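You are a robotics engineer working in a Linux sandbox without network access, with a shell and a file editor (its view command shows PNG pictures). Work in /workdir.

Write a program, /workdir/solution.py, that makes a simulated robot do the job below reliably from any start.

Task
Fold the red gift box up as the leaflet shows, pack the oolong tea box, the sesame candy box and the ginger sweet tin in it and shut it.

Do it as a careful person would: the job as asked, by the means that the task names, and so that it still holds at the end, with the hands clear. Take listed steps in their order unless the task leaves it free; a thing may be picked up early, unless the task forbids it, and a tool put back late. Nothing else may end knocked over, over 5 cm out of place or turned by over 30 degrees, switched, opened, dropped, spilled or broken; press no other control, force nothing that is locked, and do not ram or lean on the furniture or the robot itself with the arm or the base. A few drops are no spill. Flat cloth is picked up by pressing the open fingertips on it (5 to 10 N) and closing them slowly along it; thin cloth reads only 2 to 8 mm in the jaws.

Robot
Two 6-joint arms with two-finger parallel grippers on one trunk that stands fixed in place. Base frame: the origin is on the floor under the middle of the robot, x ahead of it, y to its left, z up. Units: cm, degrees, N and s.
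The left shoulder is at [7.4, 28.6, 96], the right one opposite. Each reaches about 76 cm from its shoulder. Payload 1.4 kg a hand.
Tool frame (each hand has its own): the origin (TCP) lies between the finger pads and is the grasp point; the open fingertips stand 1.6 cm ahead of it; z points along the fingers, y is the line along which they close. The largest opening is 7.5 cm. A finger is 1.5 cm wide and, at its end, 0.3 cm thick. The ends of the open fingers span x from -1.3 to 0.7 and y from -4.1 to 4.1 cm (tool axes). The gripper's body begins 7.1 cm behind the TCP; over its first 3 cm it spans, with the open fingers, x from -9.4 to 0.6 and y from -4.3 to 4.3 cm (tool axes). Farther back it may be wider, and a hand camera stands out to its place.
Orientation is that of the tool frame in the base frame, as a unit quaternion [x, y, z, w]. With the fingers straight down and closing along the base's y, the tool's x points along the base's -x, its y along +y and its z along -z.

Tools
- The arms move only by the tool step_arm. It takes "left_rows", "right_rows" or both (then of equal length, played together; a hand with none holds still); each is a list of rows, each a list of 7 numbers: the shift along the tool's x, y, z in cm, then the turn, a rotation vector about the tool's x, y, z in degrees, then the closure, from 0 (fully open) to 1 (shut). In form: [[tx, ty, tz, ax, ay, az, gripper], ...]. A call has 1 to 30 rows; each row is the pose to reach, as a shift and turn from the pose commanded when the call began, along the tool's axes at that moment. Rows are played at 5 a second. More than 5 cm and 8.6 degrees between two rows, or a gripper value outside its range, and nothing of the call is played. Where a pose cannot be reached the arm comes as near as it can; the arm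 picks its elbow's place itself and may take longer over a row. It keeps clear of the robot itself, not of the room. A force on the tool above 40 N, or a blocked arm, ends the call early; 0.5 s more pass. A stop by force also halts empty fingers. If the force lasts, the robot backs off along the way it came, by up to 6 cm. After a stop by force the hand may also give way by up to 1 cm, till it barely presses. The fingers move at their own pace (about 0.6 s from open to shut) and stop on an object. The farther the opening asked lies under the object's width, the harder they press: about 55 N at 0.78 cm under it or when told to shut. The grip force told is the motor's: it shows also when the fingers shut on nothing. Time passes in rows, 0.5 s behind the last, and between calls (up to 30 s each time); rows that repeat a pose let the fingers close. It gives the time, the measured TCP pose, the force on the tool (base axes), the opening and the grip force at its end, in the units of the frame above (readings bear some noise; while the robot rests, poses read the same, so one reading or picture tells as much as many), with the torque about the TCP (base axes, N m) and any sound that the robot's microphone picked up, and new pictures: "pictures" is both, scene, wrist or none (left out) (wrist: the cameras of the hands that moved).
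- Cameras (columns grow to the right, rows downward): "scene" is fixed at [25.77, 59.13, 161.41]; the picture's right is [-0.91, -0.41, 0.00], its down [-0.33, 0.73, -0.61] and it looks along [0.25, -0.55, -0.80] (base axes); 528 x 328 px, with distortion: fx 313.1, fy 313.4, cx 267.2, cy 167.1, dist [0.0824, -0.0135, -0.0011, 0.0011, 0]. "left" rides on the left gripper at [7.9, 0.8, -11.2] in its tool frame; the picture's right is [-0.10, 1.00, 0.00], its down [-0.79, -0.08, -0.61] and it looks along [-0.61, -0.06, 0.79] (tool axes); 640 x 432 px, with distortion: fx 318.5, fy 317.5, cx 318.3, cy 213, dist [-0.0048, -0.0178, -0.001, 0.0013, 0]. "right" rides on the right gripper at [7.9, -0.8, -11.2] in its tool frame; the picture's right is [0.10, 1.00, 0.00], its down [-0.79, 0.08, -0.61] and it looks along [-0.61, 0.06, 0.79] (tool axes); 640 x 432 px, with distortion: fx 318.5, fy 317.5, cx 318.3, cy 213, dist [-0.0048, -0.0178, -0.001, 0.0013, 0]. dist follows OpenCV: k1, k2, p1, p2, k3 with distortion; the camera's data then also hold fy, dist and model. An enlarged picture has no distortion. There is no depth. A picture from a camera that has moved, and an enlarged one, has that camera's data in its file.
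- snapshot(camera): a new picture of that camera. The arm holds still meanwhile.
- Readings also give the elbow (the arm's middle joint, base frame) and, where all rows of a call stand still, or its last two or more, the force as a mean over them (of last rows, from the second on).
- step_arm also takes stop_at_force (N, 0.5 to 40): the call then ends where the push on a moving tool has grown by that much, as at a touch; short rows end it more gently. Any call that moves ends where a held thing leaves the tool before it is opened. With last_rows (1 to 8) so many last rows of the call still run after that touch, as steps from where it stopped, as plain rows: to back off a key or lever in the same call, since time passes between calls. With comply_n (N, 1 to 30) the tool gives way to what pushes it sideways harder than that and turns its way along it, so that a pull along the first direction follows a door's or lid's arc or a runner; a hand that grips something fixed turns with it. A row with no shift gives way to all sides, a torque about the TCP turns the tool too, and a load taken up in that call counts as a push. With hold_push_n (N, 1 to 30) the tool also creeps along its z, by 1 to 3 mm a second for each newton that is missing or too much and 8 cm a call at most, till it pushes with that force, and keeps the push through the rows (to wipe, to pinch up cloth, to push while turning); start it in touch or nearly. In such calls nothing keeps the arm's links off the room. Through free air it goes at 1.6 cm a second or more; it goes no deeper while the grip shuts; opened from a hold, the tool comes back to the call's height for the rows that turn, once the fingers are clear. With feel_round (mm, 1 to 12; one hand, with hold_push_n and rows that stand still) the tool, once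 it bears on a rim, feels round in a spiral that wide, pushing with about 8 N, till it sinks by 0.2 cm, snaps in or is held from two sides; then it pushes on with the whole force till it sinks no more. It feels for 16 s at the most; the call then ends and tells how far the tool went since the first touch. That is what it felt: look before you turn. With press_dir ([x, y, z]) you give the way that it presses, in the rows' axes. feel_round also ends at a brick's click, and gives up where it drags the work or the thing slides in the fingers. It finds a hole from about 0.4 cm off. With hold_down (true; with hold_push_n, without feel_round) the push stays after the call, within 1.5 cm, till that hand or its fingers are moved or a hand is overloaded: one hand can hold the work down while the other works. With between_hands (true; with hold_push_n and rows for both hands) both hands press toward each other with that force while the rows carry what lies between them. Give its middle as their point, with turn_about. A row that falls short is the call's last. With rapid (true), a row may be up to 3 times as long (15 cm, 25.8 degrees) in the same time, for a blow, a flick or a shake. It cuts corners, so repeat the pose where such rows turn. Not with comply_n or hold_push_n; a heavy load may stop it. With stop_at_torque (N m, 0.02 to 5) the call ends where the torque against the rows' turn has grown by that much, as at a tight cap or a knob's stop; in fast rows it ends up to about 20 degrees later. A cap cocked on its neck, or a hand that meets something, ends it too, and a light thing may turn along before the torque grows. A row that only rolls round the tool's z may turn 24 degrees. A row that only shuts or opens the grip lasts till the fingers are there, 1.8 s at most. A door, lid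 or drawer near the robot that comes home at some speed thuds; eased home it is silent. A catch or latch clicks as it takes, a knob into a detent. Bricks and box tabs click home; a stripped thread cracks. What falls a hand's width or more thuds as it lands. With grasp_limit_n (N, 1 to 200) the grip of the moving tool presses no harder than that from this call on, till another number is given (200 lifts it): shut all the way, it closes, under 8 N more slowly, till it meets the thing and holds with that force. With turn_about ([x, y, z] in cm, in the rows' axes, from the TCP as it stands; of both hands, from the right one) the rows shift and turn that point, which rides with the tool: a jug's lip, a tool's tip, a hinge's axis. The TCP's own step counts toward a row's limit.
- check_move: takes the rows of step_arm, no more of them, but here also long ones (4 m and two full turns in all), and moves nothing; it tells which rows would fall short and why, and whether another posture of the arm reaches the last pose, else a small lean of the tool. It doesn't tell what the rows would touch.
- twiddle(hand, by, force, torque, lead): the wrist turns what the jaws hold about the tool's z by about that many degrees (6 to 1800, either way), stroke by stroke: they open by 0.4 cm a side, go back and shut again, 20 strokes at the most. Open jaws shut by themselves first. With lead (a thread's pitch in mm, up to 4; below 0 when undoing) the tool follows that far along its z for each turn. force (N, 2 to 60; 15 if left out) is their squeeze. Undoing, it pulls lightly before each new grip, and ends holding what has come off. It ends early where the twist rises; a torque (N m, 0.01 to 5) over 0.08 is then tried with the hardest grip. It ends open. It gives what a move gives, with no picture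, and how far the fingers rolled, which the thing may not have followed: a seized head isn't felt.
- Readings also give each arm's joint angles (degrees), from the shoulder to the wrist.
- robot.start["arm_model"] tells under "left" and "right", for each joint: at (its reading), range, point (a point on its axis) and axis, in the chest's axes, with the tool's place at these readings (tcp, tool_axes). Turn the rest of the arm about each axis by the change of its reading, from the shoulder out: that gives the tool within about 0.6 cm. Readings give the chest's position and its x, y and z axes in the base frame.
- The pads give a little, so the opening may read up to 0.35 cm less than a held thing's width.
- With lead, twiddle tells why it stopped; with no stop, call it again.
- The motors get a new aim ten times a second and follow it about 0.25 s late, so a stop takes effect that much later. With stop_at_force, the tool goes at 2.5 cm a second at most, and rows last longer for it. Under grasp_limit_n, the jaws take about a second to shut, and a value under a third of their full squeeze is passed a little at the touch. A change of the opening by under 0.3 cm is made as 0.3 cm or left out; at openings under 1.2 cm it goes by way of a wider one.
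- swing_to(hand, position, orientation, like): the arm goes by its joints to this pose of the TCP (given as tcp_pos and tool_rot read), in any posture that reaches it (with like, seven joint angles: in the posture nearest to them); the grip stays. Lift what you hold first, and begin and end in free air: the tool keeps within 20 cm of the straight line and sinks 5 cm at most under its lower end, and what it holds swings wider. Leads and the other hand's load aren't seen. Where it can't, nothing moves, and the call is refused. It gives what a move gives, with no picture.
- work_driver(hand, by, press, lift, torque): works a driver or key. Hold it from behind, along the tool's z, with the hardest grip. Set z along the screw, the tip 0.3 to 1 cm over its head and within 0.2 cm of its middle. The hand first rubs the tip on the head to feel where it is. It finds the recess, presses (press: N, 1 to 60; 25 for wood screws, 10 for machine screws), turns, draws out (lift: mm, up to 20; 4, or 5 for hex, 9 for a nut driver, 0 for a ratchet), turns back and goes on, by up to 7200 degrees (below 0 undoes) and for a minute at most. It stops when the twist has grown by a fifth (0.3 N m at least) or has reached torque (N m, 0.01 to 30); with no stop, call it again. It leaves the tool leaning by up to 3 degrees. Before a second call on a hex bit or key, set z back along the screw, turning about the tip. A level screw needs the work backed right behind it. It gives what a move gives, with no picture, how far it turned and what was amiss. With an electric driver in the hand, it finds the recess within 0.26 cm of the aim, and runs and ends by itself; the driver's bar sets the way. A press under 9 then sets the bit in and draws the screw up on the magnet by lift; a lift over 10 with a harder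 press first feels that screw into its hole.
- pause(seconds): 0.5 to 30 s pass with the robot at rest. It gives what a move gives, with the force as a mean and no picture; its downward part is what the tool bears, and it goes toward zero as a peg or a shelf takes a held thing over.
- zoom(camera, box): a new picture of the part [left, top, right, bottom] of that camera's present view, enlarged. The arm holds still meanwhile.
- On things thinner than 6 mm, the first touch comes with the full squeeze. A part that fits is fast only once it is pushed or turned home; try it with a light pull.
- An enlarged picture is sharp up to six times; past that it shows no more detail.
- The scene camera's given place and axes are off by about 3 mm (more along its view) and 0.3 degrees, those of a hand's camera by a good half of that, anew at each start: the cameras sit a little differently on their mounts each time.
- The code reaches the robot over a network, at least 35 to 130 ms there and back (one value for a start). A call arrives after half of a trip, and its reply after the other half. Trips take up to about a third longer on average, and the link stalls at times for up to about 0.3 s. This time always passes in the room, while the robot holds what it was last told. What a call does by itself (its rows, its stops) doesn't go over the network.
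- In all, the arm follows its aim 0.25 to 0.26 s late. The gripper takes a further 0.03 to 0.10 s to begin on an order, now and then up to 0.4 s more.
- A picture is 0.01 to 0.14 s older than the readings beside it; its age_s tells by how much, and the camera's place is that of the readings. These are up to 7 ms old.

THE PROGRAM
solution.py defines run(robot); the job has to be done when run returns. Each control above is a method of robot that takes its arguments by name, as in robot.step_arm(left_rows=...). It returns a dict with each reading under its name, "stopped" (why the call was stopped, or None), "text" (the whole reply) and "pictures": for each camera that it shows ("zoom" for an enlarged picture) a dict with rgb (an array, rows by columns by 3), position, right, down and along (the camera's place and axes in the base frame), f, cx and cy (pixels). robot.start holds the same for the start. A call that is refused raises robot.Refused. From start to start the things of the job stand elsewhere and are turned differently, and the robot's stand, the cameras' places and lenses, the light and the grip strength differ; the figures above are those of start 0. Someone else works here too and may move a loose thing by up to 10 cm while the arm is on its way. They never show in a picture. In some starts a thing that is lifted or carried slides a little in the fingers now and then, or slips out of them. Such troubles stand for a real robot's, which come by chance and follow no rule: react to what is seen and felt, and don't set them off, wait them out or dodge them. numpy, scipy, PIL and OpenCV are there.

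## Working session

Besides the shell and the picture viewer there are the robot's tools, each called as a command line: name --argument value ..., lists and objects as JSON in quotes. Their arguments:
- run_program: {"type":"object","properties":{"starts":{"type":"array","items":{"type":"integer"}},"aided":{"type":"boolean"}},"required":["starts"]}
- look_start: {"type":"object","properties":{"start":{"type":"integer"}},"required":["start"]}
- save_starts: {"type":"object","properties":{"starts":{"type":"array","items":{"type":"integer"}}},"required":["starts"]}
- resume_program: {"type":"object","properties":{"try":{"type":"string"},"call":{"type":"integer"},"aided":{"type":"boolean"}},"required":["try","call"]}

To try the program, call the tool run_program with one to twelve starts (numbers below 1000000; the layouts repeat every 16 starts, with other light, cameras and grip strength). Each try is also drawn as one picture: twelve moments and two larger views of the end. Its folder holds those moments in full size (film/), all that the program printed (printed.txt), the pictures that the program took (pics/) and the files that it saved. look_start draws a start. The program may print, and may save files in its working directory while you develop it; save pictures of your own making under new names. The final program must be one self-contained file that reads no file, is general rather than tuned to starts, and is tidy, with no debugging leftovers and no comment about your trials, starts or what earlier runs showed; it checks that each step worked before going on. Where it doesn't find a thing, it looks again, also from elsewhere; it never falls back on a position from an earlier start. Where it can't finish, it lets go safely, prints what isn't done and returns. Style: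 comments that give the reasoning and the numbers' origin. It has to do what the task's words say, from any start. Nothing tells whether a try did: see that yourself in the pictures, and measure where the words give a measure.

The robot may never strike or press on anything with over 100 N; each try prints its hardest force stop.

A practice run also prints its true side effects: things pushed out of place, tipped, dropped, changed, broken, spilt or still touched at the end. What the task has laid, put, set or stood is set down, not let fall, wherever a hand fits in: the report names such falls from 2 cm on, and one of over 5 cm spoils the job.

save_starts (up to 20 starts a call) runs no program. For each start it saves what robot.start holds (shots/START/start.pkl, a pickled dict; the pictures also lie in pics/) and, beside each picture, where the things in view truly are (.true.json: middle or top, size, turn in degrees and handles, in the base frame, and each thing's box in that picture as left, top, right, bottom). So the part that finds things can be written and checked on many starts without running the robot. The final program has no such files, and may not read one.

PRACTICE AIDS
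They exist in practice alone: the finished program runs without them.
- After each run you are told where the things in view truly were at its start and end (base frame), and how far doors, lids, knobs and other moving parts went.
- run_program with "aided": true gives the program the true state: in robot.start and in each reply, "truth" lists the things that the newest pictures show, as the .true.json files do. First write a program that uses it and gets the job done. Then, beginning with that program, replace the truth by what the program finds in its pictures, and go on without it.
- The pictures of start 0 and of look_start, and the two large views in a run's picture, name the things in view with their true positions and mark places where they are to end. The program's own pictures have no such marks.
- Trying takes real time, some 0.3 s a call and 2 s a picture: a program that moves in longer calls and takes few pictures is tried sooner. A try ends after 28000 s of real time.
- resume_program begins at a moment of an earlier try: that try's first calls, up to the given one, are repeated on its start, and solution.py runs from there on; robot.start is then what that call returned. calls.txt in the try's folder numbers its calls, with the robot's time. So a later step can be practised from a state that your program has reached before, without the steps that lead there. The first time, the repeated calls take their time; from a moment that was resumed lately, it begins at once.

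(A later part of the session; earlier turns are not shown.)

```bash
cd /workdir && ls && wc -l s?_*.py dev.py && cat dev.py
```

```text
__pycache__
all_scene.png
arm0.py
body.pkl
c1.py
c2.py
c3.py
core.py
dev.py
dry.py
dry.txt
dump.py
ed.py
ev.py
f1.py
f2.py
f3.py
f4.py
f5.py
fake.py
last.sh
leaf_all.png
lg.sh
lib.py
mk.sh
mos.py
old
p15.py
p16.py
pic.py
pics
pl.py
probe1.pkl
probe2.pkl
rect.png
runs
s1_geo.py
s2_box.py
s3_see.py
s4_bot.py
s5_fold.py
s6_pack.py
s7_run.py
shots
show.py
solution.py
start0
t5.py
t6.py
t7.py
t8.py
top.py
top2.py
v.png
vis.py
   240 s1_geo.py
   119 s2_box.py
   348 s3_see.py
   329 s4_bot.py
   983 s5_fold.py
   216 s6_pack.py
    54 s7_run.py
   101 dev.py
  2390 total

# ================= practice appendix (MODE='truth'|'vision', RESUME=(run,step index), STOP=step index)
import pickle,sys,os,time,copy,traceback
MODE=globals().get('MODE','vision');RESUME=globals().get('RESUME');STOP=globals().get('STOP',99);FILM=globals().get('FILM',0)
np.set_printoptions(precision=1,suppress=True,linewidth=200)
LOG=open('log.txt','w');REC=open('rec.pkl','wb');TRUTH={};LASTPIC=[0];CLOCK=[0,0]
def log(*a):print('%4d %6.1f'%(CLOCK[1],CLOCK[0]),*a,file=LOG,flush=True)
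def short(k):return k.replace('left ','L').replace('right ','R').replace(' wall','').replace(' ','')
def where(skip=('<genexpr>','go','move','track','play','see','look','approach','travel','<lambda>','measure','park','call','back_off','wait','where','<listcomp>','<dictcomp>')):
    f=sys._getframe(1)
    while f.f_code.co_name in skip or f.f_code.co_name.startswith('d_'):f=f.f_back
    return f'{f.f_code.co_name}:{f.f_lineno}'
class Spy:
    def __init__(s,r):s.r=r;s.start=r.start;s.Refused=r.Refused;s.note(r.start)
    def note(s,r):
        CLOCK[0]=r.get('t',CLOCK[0])
        for t in r.get('truth') or []:TRUTH[t['name'].replace('red gift box ','')]=dict(t,t=CLOCK[0],n=CLOCK[1])
    def __getattr__(s,k):
        def call(**kw):
            try:r=getattr(s.r,k)(**kw)
            except s.Refused as e:log('REFUSED',where(),k,str(e)[:300]);raise
            CLOCK[1]+=1;s.note(r)
            extra=[l for l in r['text'].split('\n') if l.strip() and not re.match(r'(t:|left_|right_|chest|scene|left:|right:|zoom|truth|It is shown|pic|left joints allow|right joints allow|stops so far)',l)]
            if k=='step_arm' and (r['stopped'] or extra):log('  !',where(),[h[0] for h in kw if 'rows' in h],r['stopped'] or '',' | '.join(extra)[:230])
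            return r
        return call
def true_box(b):
    t=TRUTH['red gift box'];return Box([*t['centre'][:2],b.box.place[2]+wrap(t['yaw']-b.box.place[2])],{k:TRUTH[k]['now'] if k in TRUTH else b.box.angles[k] for k in HINGES})
def meta(v):return dict({k:x for k,x in v.picture.items() if k!='rgb'},hash=int(v.picture['rgb'].sum(dtype=np.int64)),shape=v.picture['rgb'].shape,pivot=v.pivot,prior=v.prior,doubt=v.doubt,gains=v.gains)
_vi=View.__init__
def d_vi(s,picture,gains,*a,**k):_vi(s,picture,gains,*a,**k);s.gains=gains
View.__init__=d_vi
_follow=follow;BOT=[None]
def follow(box,views,hinges,moved):
    b=BOT[0];prior=box.copy();w=where(skip=('follow','see','approach','measure','<lambda>'));T=None
    if TRUTH:b.view('scene');T=true_box(b)
    stale=[k for k in HINGES if k not in TRUTH or TRUTH[k]['t']<CLOCK[0]-1.5] if T else []
    pickle.dump(dict(kind='box',n=CLOCK[1],where=w,prior=(prior.place,prior.angles),hinges=hinges,moved=moved,views=[meta(v) for v in views],truth=T and (T.place,T.angles),stale=stale,
                     tilt=T and TRUTH['red gift box'].get('tilt'),q={h:b.joints(h) for h in END},closure=dict(b.closure),offset=copy.deepcopy(b.offset)),REC);REC.flush()
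    if MODE=='truth':
        box.place=T.place;box.angles.update({k:T.angles[k] for k in HINGES if k not in stale})
        for v in views[1:]:register(box,v)
    else:_follow(box,views,hinges,moved)
    txt=' '.join('%s=%.0f%s'%(short(k),box.angles[k],'' if MODE=='truth' or not T else '(%s%.0f)'%('~'*(k in stale),T.angles[k]))+'~'*(k in stale and MODE=='truth') for k in HINGES
                 if k in hinges or T and abs(T.angles[k]-prior.angles[k])>3.5 and k not in stale)
    log('see',w,box.place,('err %s'%(box.place-T.place) if MODE!='truth' else '')+(' tilt %s'%TRUTH['red gift box'].get('tilt'))*bool(TRUTH['red gift box'].get('tilt')) if T else '',txt,'hits',[v.hits for v in views])
_fb=find_blank
def find_blank(b):
    ok=_fb(b);log('blank',ok,b.box and b.box.place,true_box(b).place if TRUTH and b.box else '','tray',b.tray,'edge',b.edge)
    if MODE=='truth':b.box.place=true_box(b).place
    return ok
_fi=fit_item
def fit_item(item,view):
    before=item.place.copy();ok=_fi(item,view);t=TRUTH.get(item.name)
    pickle.dump(dict(kind='item',n=CLOCK[1],name=item.name,prior=before,views=[meta(view)],truth=t),REC);REC.flush()
    log('item',where(skip=('fit_item',)),item.name[:6],ok,item.place,'moved',item.place-before,t and (t['centre'],t['yaw'],t.get('tilt')));return ok
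_learn=Bot.learn
def d_learn(b,hand,view):
    _learn(b,hand,view);d=view.error-view.prior
    if view.hits<=30 or np.abs(d[:3]).max()>.7:log('  learn',where(),hand,'hits',view.hits,d)
Bot.learn=d_learn
_go=Bot.go
def d_go(b,goals,**kw):
    try:return _go(b,goals,**kw)
    finally:
        if b.box:
            log('    go',where(),*['%s tip %s goal %s F %s w %.2f'%(h[0],b.tip(h),b.box.R.T@(b.goal[h].p+b.goal[h].R@TIP-b.box.origin),b.box.R.T@b.now[h+'_force'],b.width(h)) for h in goals if b.box])
            if TRUTH and FILM and where().split(':')[0] in FILM and CLOCK[0]>LASTPIC[0]+1.5:LASTPIC[0]=CLOCK[0];b.view('scene');log('      ',' '.join('%s=%.0f'%(short(k),x['now']) for k,x in TRUTH.items() if 'now' in x and abs(x['now']-b.box.angles.get(k,0))>2),true_box(b).place,TRUTH['red gift box'].get('tilt'))
Bot.go=d_go
_bp=Bot.best_place
def d_bp(b,*a):p=_bp(b,*a);log('place',where(),p);return p
Bot.best_place=d_bp
_co=carry_out;STEP=[0]
def carry_out(b,step,*a):
    i=STEP[0];STEP[0]+=1
    if RESUME and i<RESUME[1]:return
    if i>=STOP:raise Stuck('practice stop')
    g=b.grip and {k:(v if k!='box' else (v.place,v.angles)) for k,v in b.grip.__dict__.items() if k!='b'}
    st={k:v for k,v in b.__dict__.items() if k not in('robot','now','arm','box','grip','goal')}
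    pickle.dump((st,MODEL[0],b.box and (b.box.place,b.box.angles),g,{h:x.__dict__ for h,x in b.goal.items()},TRUTH,CLOCK),open(f'step{i}.pkl','wb'))
    log('=== STEP',i,step.__name__,*[getattr(x,'name',x) for x in a],'real %.0f'%(time.time()-T0))
    try:_co(b,step,*a)
    except Exception as e:log('FAILED',repr(e)[:200]);raise
_init=Bot.__init__;MODEL=[None];T0=time.time()
def d_init(b,robot):
    BOT[0]=b
    if not RESUME:MODEL[0]={k:robot.start[k] for k in('arm_model','chest position')};return _init(b,robot)
    st,MODEL[0],box,g,goal,tr,ck=pickle.load(open(f'/workdir/runs/{RESUME[0]}/step{RESUME[1]}.pkl','rb'))
    robot.start={**robot.start,**MODEL[0],'pictures':{'scene':st['scene']}};now=dict(robot.start)
    if 'left_tcp_pos' not in now:robot.start.update(robot.r.pause(seconds=.5));robot.start['pictures']={'scene':st['scene']};ck[1]+=1
    _init(b,robot);b.__dict__.update(st);b.box=box and Box(*box);CLOCK[1]=ck[1]
    if TRUTH or MODE=='truth':
        for k,v in tr.items():TRUTH.setdefault(k,v)
    if g:b.grip=Grip.__new__(Grip);b.grip.__dict__.update(g,b=b,box=Box(*g['box']))
    for h,x in goal.items():b.goal[h]=Goal.__new__(Goal);b.goal[h].__dict__.update(x)
Bot.__init__=d_init
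_run=run
def run(robot):
    try:_run(Spy(robot))
    except Exception:log(traceback.format_exc()[-900:]);raise
    log('=== END real %.0f'%(time.time()-T0))
```

```bash
cd /workdir && cat s3_see.py
```

```text
# -------------------------------------------------------------------------------------- seeing

def border_samples(step=.45):
    """Points along the panels' borders: panel, x, y and outward normal in the flat blank, and
    kind (0 crease, 1 cut edge, 2 edge of a slot)."""
    samples = []
    for i, (name, (_, point, axis, outline, cuts)) in enumerate(PANELS.items()):
        sides = list(zip(outline, outline[1:] + outline[:1]))
        if cuts is None:
            k = 1 if axis[0] else 0
            cut = [(a, b) for a, b in sides if not a[k] == b[k] == point[k]]
        else:
            cut = [side for line in cuts for side in zip(line, line[1:])]
        creases = [(a, b) for a, b in sides if (a, b) not in cut and np.hypot(*np.subtract(a, b)) > 3
                   and not (a[1] == b[1] < -13 or abs(a[0] + b[0]) > 49)]
        slots = [side for s in SLOTS for side in zip(s, s[1:] + s[:1])] if name == 'floor' else []
        for kind, lines in enumerate((creases, cut, slots)):
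            for a, b in lines:
                d = np.subtract(b, a)
                length = np.hypot(*d)
                count = max(1, int(length / step / (1 if kind else 2)))
                samples += [(i, *(a + d * (t + .5) / count), d[1] / length, -d[0] / length, kind) for t in range(count)]
    return np.array(samples)


def hung_on(name):
    return [name] + [x for child in HINGES if PANELS[child][0] == name for x in hung_on(child)]


SAMPLES = border_samples()
SAMPLE_PANEL, SAMPLE_KIND = SAMPLES[:, 0].astype(int), SAMPLES[:, 5]
TURNS_WITH = {name: np.isin(SAMPLE_PANEL, [NAMES.index(x) for x in hung_on(name)]) for name in HINGES}
EVERY_SAMPLE = np.arange(len(SAMPLES))
CORNERS = np.array([np.resize(OUTLINE[name], (12, 2)) for name in NAMES])
INWARD = (np.array([np.resize(np.roll(OUTLINE[name], -1, 0), (12, 2)) for name in NAMES]) - CORNERS) @ ((0, 1), (-1, 0))
RIM = {name: np.linspace(OUTLINE[name], np.roll(OUTLINE[name], -1, 0), 3, False, axis=1).reshape(-1, 2) for name in NAMES}


def stacked(frames):
    return [np.array([frames[name][k] for name in NAMES]) for k in (0, 1)]


def border_points(frames, i=EVERY_SAMPLE):
    """The samples' places in the card's middle, their outward normals and their panels' normals."""
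    R, t = (x[SAMPLE_PANEL[i]] for x in stacked(frames))
    return (t + np.einsum('nij,nj->ni', R[:, :, :2], SAMPLES[i, 1:3]),
            np.einsum('nij,nj->ni', R[:, :, :2], SAMPLES[i, 3:5]), R[:, :, 2])


def ray_hits(frames, eye, points):
    """For rays from the eye through the points (at 1): where each panel is met, else inf."""
    R, t = stacked(frames)
    start, way = (eye - t)[:, None] @ R, (points - eye) @ R
    s = -start[..., 2] / np.where(np.abs(way[..., 2]) < 1e-9, 1e-9, way[..., 2])
    met = start[..., :2] + s[..., None] * way[..., :2]
    inside = (INWARD @ met.swapaxes(1, 2) >= (CORNERS * INWARD).sum(2)[..., None]).all(1)
    return np.where(inside & (s > 0), s, np.inf)


def project(camera, points):
    d = points - camera['position']
    z = np.maximum(d @ camera['along'], .5)
    x, y = d @ camera['right'] / z, d @ camera['down'] / z
    if camera.get('dist') is not None:
        k1, k2, p1, p2, k3 = camera['dist']
        r2 = np.minimum(x * x + y * y, 2.5)
        k = 1 + r2 * (k1 + r2 * (k2 + r2 * k3))
        x, y = x * k + 2 * p1 * x * y + p2 * (r2 + 2 * x * x), y * k + p1 * (r2 + 2 * y * y) + 2 * p2 * x * y
    return np.stack([camera['f'] * x + camera['cx'], (camera.get('fy') or camera['f']) * y + camera['cy']], -1)


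def sample(image, u):
    return cv2.remap(image, np.float32(u[..., 0]), np.float32(u[..., 1]), cv2.INTER_LINEAR, borderValue=0)


MAP = np.dstack(np.meshgrid(np.arange(0., 91), np.arange(-60., 81), indexing='ij'))    # 1 cm cells


def map_pixels(camera, height=0):
    return project(camera, np.dstack([MAP, np.full(MAP.shape[:2], TABLE + height)]))


def white_balance(picture):
    """The gains that give the table's wood the colour it has in neutral light."""
    colours = sample(picture['rgb'], map_pixels(picture)[35:68, 15:110]).reshape(-1, 3) + 4.
    r, g, b = colours.T
    wood = colours[(r < 1.7 * g) & (g > 1.2 * b) & (g > 50)]
    return np.float32((159, 135, 100) / np.median(wood, 0)) if len(wood) > 50 else np.ones(3, np.float32)


class View:
    """A picture, its colour classes and the error of its camera's place (shift, turn about pivot).

    Classes go by the logarithms of red/green and green/blue, which shade leaves unchanged:
    wood reads (0.17, 0.3), the red card (0.9, 0.1) and the arms (0, 0).
    """

    def __init__(self, picture, gains, pivot=None, error=(0,) * 6, doubt=(1e-3, 1e-3)):
        self.picture, self.hits = picture, 0
        self.pivot = np.array(picture['position'] if pivot is None else pivot, float)
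        self.error, self.prior, self.doubt = np.array(error, float), np.array(error, float), np.repeat(doubt, 3)
        r, g, b = cv2.split((cv2.GaussianBlur(picture['rgb'].astype(np.float32), (0, 0), .6) + 4) * gains)
        self.rg, self.gb = np.log(r / g), np.log(g / b)
        self.red = np.float32((self.rg > .62) & (self.gb < .35 + .3 * (self.rg - .62)))
        self.pale = np.float32((self.rg < .5) & (self.gb > .16) & (g > 38))     # wood, or cut card
        self.wood = np.float32((np.abs(self.rg - .2) < .11) & (np.abs(self.gb - .36) < .13) & (g > 50))
        self.level = g - .42 * r        # about 0 on red card, however it is lit
        self.grey = np.float32(np.hypot(self.rg, self.gb) < .2)
        self.evidence = None

    def colour(self, name):
        rg, gb = self.rg, self.gb
        return np.float32({'green': (rg < -.25) & (gb > .2), 'yellow': (gb > .8) & (rg > 0) & (rg < .48),
                           'orange': (gb > .7) & (rg > .52) & (rg < .95)}[name])

    def from_above(self, image, height=0):
        return sample(image, map_pixels(self.camera(), height))

    def camera(self):
        R = from_vector(self.error[3:])
        axes = {k: R @ np.array(self.picture[k]) for k in ('right', 'down', 'along')}
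        position = self.pivot + self.error[:3] + R @ (np.array(self.picture['position']) - self.pivot)
        return {**self.picture, **axes, 'position': position}

    def painted(self, frames, names):
        """Where these panels are, in a picture a quarter as wide."""
        camera, mask = self.camera(), np.zeros(np.array(self.red.shape) // 4, np.uint8)
        rims = [RIM[name] @ frames[name][0][:, :2].T + frames[name][1] for name in names]
        points = np.vstack(rims)
        pixels = np.int32(4 * project(camera, points).clip(-3000, 3000) - 6)
        ahead, ends = (points - camera['position']) @ camera['along'] > 2, np.cumsum([len(rim) for rim in rims])
        for u, kept in zip(np.split(pixels, ends[:-1]), np.split(ahead, ends[:-1])):
            if kept.sum() > 2:
                cv2.fillConvexPoly(mask, u[kept], 1, shift=4)
        return mask

    def weigh(self, box):
        """Each quarter-size pixel's say on whether card is there, in square cm: red for, and other
        colours against. An arm may hide card, and beyond the table there is red furniture."""
        camera, (height, width) = self.camera(), np.array(self.red.shape) // 4
        red, grey = (cv2.resize(image[:4 * height, :4 * width], (width, height), interpolation=cv2.INTER_AREA)
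                     for image in (self.red, self.grey))
        v, u = 4 * np.mgrid[:height, :width, ][..., None] + 1.5
        rays = camera['along'] + ((u - camera['cx']) * camera['right'] + (v - camera['cy']) * camera['down']) / camera['f']
        x, y, _ = (camera['position'] + rays * (TABLE - camera['position'][2]) / np.minimum(rays[..., 2:], -1e-3)).T
        on_table = ((x < 74) & (y > -49) & (y < 70) & (x > 10)).T
        area = (4 * np.linalg.norm(box.origin - camera['position']) / camera['f']) ** 2
        self.evidence = np.float32(area * (red * on_table - np.maximum(1 - red - grey, 0)))


def best_match(inside, around, polygons, turns):
    """The place (x, y, heading) on the map at which the polygons cover most of `inside` and a
    2 cm rim round them most of `around`, and that sum for each square cm of the polygons."""
    best = (None, -np.inf)
    for turn in turns:
        shape = np.zeros((320, 320), np.uint8)      # drawn four times finer than the map
        for polygon in polygons:
            cv2.fillConvexPoly(shape, np.int32(4 * (polygon @ rot_z(turn)[1::-1, :2].T) + 162), 1)
        shape, wider = (cv2.resize(np.float32(image), (80, 80), interpolation=cv2.INTER_AREA)
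                        for image in (shape, cv2.dilate(shape, np.ones((17, 17), np.uint8))))
        score = sum(cv2.filter2D(np.float32(image), -1, kernel, borderType=cv2.BORDER_CONSTANT)
                    for image, kernel in ((inside, shape), (around, wider - shape)))
        score = score[15:70] / shape.sum()          # beyond x = 70 stands the leaflet
        i, j = np.unravel_index(score.argmax(), score.shape)
        if score[i, j] > best[1]:
            best = vec(*MAP[15 + i, j], turn), score[i, j]
    return best


def visible(frames, camera, shape, among=EVERY_SAMPLE):
    """The samples that should show as an edge of red: their numbers, places, pixels and normals."""
    middle, out, up = border_points(frames, among)
    eye = camera['position']
    up = up * np.sign(((eye - middle) * up).sum(1))[:, None]
    P = middle + HALF_CARD * up
    distance = np.linalg.norm(eye - P, axis=1)
    ray = (eye - P) / distance[:, None]
    u, along, beyond = project(camera, np.array([P, P + .05 * np.cross(up, out), P + .05 * out]))
    n = (along - u) @ ((0, -1), (1, 0)) / (np.linalg.norm(along - u, axis=1)[:, None] + 1e-9)
    n *= np.sign(((beyond - u) * n).sum(1))[:, None]
    i = np.flatnonzero(((P - eye) @ camera['along'] > 4) & (u > 4).all(1) & (u < np.array(shape[1::-1]) - 5).all(1)
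                       & ((ray * up).sum(1) > .13))
    pixel, across = distance[i] / camera['f'], n[i, :1] * camera['right'] + n[i, 1:] * camera['down']
    inside = ray_hits(frames, eye, P[i] - 2.5 * pixel[:, None] * across)
    inside[SAMPLE_PANEL[among[i]], np.arange(len(i))] = np.inf
    cut_face = 2 * HALF_CARD * np.abs((up[i] * across).sum(1)) * ((ray[i] * out[i]).sum(1) > 0)
    outside = ray_hits(frames, eye, P[i] + (cut_face + .1 + 2 * pixel)[:, None] * across).min(0)
    kind = SAMPLE_KIND[among[i]]
    shows_cut = (kind == 2) | (kind == 1) & (cut_face > 1.5 * pixel)
    i = i[(inside.min(0) > 1) & (np.isinf(outside) | shows_cut & (outside > 1))]
    return among[i], P[i], u[i], n[i]


def find_edges(view, u, n, reach):
    """Along each normal, how many pixels away red card gives way to wood or to a pale cut edge."""
    s = np.arange(-reach - 3, reach + 3.01, .5)
    line = u[:, None] + n[:, None] * s[None, :, None]
    level, red, pale = (sample(image, line) for image in (view.level, view.red, view.pale))
    pale_beyond = np.maximum(np.maximum(pale[:, 12:], pale[:, 10:-2]), pale[:, 8:-4])
    rise = (level[:, 7:-5] - level[:, 5:-7]) * ((red[:, :-12] > .5) & (pale_beyond > .5))
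    s = s[6:-6]
    best = ((.9 * np.minimum(rise, 25) + .1 * rise) * (1 - .5 * np.abs(s) / reach)).argmax(1)
    weight = np.maximum(rise, 0) ** 2 * (np.abs(s - s[best, None]) <= 1.01)
    return (weight * s).sum(1) / (weight.sum(1) + 1e-9), rise[np.arange(len(u)), best] > 5


def edge_score(view, frames, among=EVERY_SAMPLE, tolerance=.25):
    """A point for each sample on an edge in the picture, less some for each that is not, unless
    an arm covers the spot."""
    camera = view.camera()
    i, P, u, n = visible(frames, camera, view.red.shape, among)
    if not len(i):
        return 0
    width = np.clip(tolerance * camera['f'] / np.linalg.norm(P - camera['position'], axis=1), 1.5, 5)
    off, found = find_edges(view, u, n, 8)
    hidden = sample(view.grey, u[:, None] + n[:, None] * vec(-4, 0, 4)[:, None]).max(1)
    return np.where(found, 1.4 * np.exp(-.5 * (off / width) ** 2) - .4, -.4 * (1 - hidden)).sum()


def refine(box, views, hinges, moved, reaches, prior=None, among=EVERY_SAMPLE):
    """Fit the cameras' errors, the box's place and the hinges (name: doubt) to the edges found."""
    def state(b):
        return np.r_[b.place, [b.angles[name] for name in hinges]]

    prior, count = state(prior or box), 3 + len(hinges)
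    doubt = np.r_[moved, moved, 3 * moved, list(hinges.values()), np.concatenate([v.doubt for v in views])]
    for reach in reaches:
        frames, rows, offsets = box.frames(), [], []
        for m, view in enumerate(views):
            camera = view.camera()
            i, P, u, n = visible(frames, camera, view.red.shape, among)
            view.hits = 0
            if not len(i):
                continue
            off, found = find_edges(view, u, n, reach)
            i, P, n, off = i[found], P[found], n[found], off[found]
            view.hits = int((np.abs(off) < 1.5).sum())
            d = P - camera['position']
            z = d @ camera['along']
            across = n[:, :1] * camera['right'] + n[:, 1:] * camera['down']
            slope = camera['f'] / z[:, None] * (across - ((across * d).sum(1) / z)[:, None] * camera['along'])
            J = np.zeros((len(i), len(doubt)))
            J[:, :2], J[:, 2] = slope[:, :2], np.radians(np.cross(P - box.origin, slope)[:, 2])
            for j, name in enumerate(hinges):
                parent, point, axis = PANELS[name][:3]
                R, t = frames[parent]
                J[:, 3 + j] = np.radians(np.cross(P - t - R @ vec(*point, 0), slope) @ (R @ axis)) * TURNS_WITH[name][i]
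            turning = np.radians(np.cross(P - view.pivot - view.error[:3], slope))
            J[:, count + 6 * m:count + 6 * m + 6] = -np.c_[slope, turning]
            # An edge is good to 1.5 pixels and the model to 1.5 mm; creases are less sharp.
            weight = np.where(SAMPLE_KIND[i] > 0, 1, .5) / np.hypot(1.5, .15 * camera['f'] / z)
            rows.append(J * weight[:, None])
            offsets.append(off * weight)
        if not rows:
            return
        J, off = np.vstack(rows), np.concatenate(offsets)
        strayed = np.r_[state(box) - prior, np.concatenate([v.error - v.prior for v in views])]
        step = np.zeros(len(doubt))
        for scale in (reach / 4, reach / 7, reach / 10):
            trust = 1 / (1 + ((off - J @ step) / max(scale, .4)) ** 2)
            step = np.linalg.solve(J.T @ (J * trust[:, None]) + np.diag(doubt ** -2.),
                                   J.T @ (trust * off) - strayed / doubt ** 2)
        box.place += step[:3]
        for name, change in zip(hinges, step[3:]):
            box.angles[name] += change
        for view, change in zip(views, step[count:].reshape(-1, 6)):
            view.error += change


def settle(box, views, moved, among=EVERY_SAMPLE):
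    """Fit the box's place and the cameras' errors. A wide search can fasten on wrong edges, so
    what it finds counts only if it explains more of the pictures than a narrow one."""
    errors, tried = [view.error.copy() for view in views], []
    for reaches in ((8, 5, 3, 3), (32, 20, 12, 7, 4, 3)):
        trial = box.copy()
        for view, error in zip(views, errors):
            view.error = error.copy()
        refine(trial, views, {}, moved, reaches, among=among)
        strayed = np.concatenate([(view.error - view.prior) / view.doubt for view in views])
        score = sum(edge_score(view, trial.frames(), among, .1) for view in views) - 3 * strayed @ strayed
        tried.append((score, trial.place, [(view.error, view.hits) for view in views]))
    _, box.place, fits = max(tried, key=lambda t: t[0])
    for view, fit in zip(views, fits):
        view.error, view.hits = fit


def register(box, view):
    settle(box.copy(), [view], 1e-3)


def relocate(box, view, still):
    """If panels that have not been turned lie where the picture shows none, search for the box."""
    def cost(place):
        return -(view.evidence * view.painted(Box(place, box.angles).frames(), NAMES)).sum()

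    if (view.evidence * view.painted(box.frames(), still)).clip(None, 0).sum() < -25:
        axes = np.diag([1, 1, 3])
        starts = [box.place] + [box.place + (7 * cos(a), 7 * sin(a), 0) for a in range(0, 360, 60)]
        best = min((descend(cost, start, axes, (3, 1.5)) for start in starts), key=cost)
        best = descend(cost, best, axes, (.8, .4))
        if cost(best) < cost(box.place) - 25:
            box.place = best


def scan(box, views, axis, guess, doubts, spread):
    """Turn hinges together (name: share) to where outline and edges suit the pictures best."""
    name = next(iter(axis))
    moving, frames = hung_on(name), box.frames()
    among = np.flatnonzero(TURNS_WITH[name])
    stride = 1 + len(among) // 150
    open_to = [view.evidence * (1 - view.painted(frames, [x for x in NAMES if x not in moving])) for view in views]

    def score(turn):
        angles = {x: box.angles[x] + share * turn for x, share in axis.items()}
        frames = Box(box.place, {**box.angles, **angles}).frames()
        return (sum(1.5 * (free * view.painted(frames, moving)).sum() + stride * edge_score(view, frames, among[::stride])
                    for view, free in zip(views, open_to))
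                - 4 * sum(np.log1p(((angle - guess[x]) / doubts[x]) ** 2) for x, angle in angles.items()))

    low, high = (-75, 175) if 'ear' in name or name in ('lid', 'tuck flap') else (-8, 175)
    turns = [t for t in np.arange(-(spread // 4), spread // 4 + 1) * 4 if t == 0 or low < box.angles[name] + t < high]
    best = max(turns, key=score)
    best = max(best + vec(0, -2, -1, 1, 2), key=score)
    for x, share in axis.items():
        box.angles[x] += share * best


def follow(box, views, hinges, moved):
    """Fit the box to the pictures; the first is the scene's. `hinges` (name: doubt) have been turned."""
    loose = [name for name in HINGES if hinges.get(name, 0) > 4]
    still = [name for name in NAMES if not any(name in hung_on(x) for x in loose)]
    for view in views:
        view.weigh(box)
    relocate(box, views[0], still)
    prior = box.copy()
    settle(box, views, moved, np.flatnonzero(np.isin(SAMPLE_PANEL, [NAMES.index(name) for name in still])))
    # A panel can also turn while the one that hangs on it keeps its direction.
    axes = [{name: 1} for name in loose if 'top' not in name]
    axes += [{a: 1, c: -1} for a in loose for c in loose if c in hung_on(a)[1:] and 'ear' not in c and 'top' not in a + c]
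    for first in (True, False)[:len(axes)]:
        for axis in axes:
            doubt = min(hinges[name] for name in axis)
            scan(box, views, axis, prior.angles, hinges, (180 if doubt >= 10 and len(axis) == 1 else 3 * doubt) if first else 12)
    prior.angles.update({name: box.angles[name] for name in loose})
    creeping = {name: 1.5 for name in HINGES if abs(box.angles[name]) > 3}
    refine(box, views, {**creeping, **{name: min(doubt, 5) for name, doubt in hinges.items()}}, moved, (10, 6, 4, 3), prior)
```

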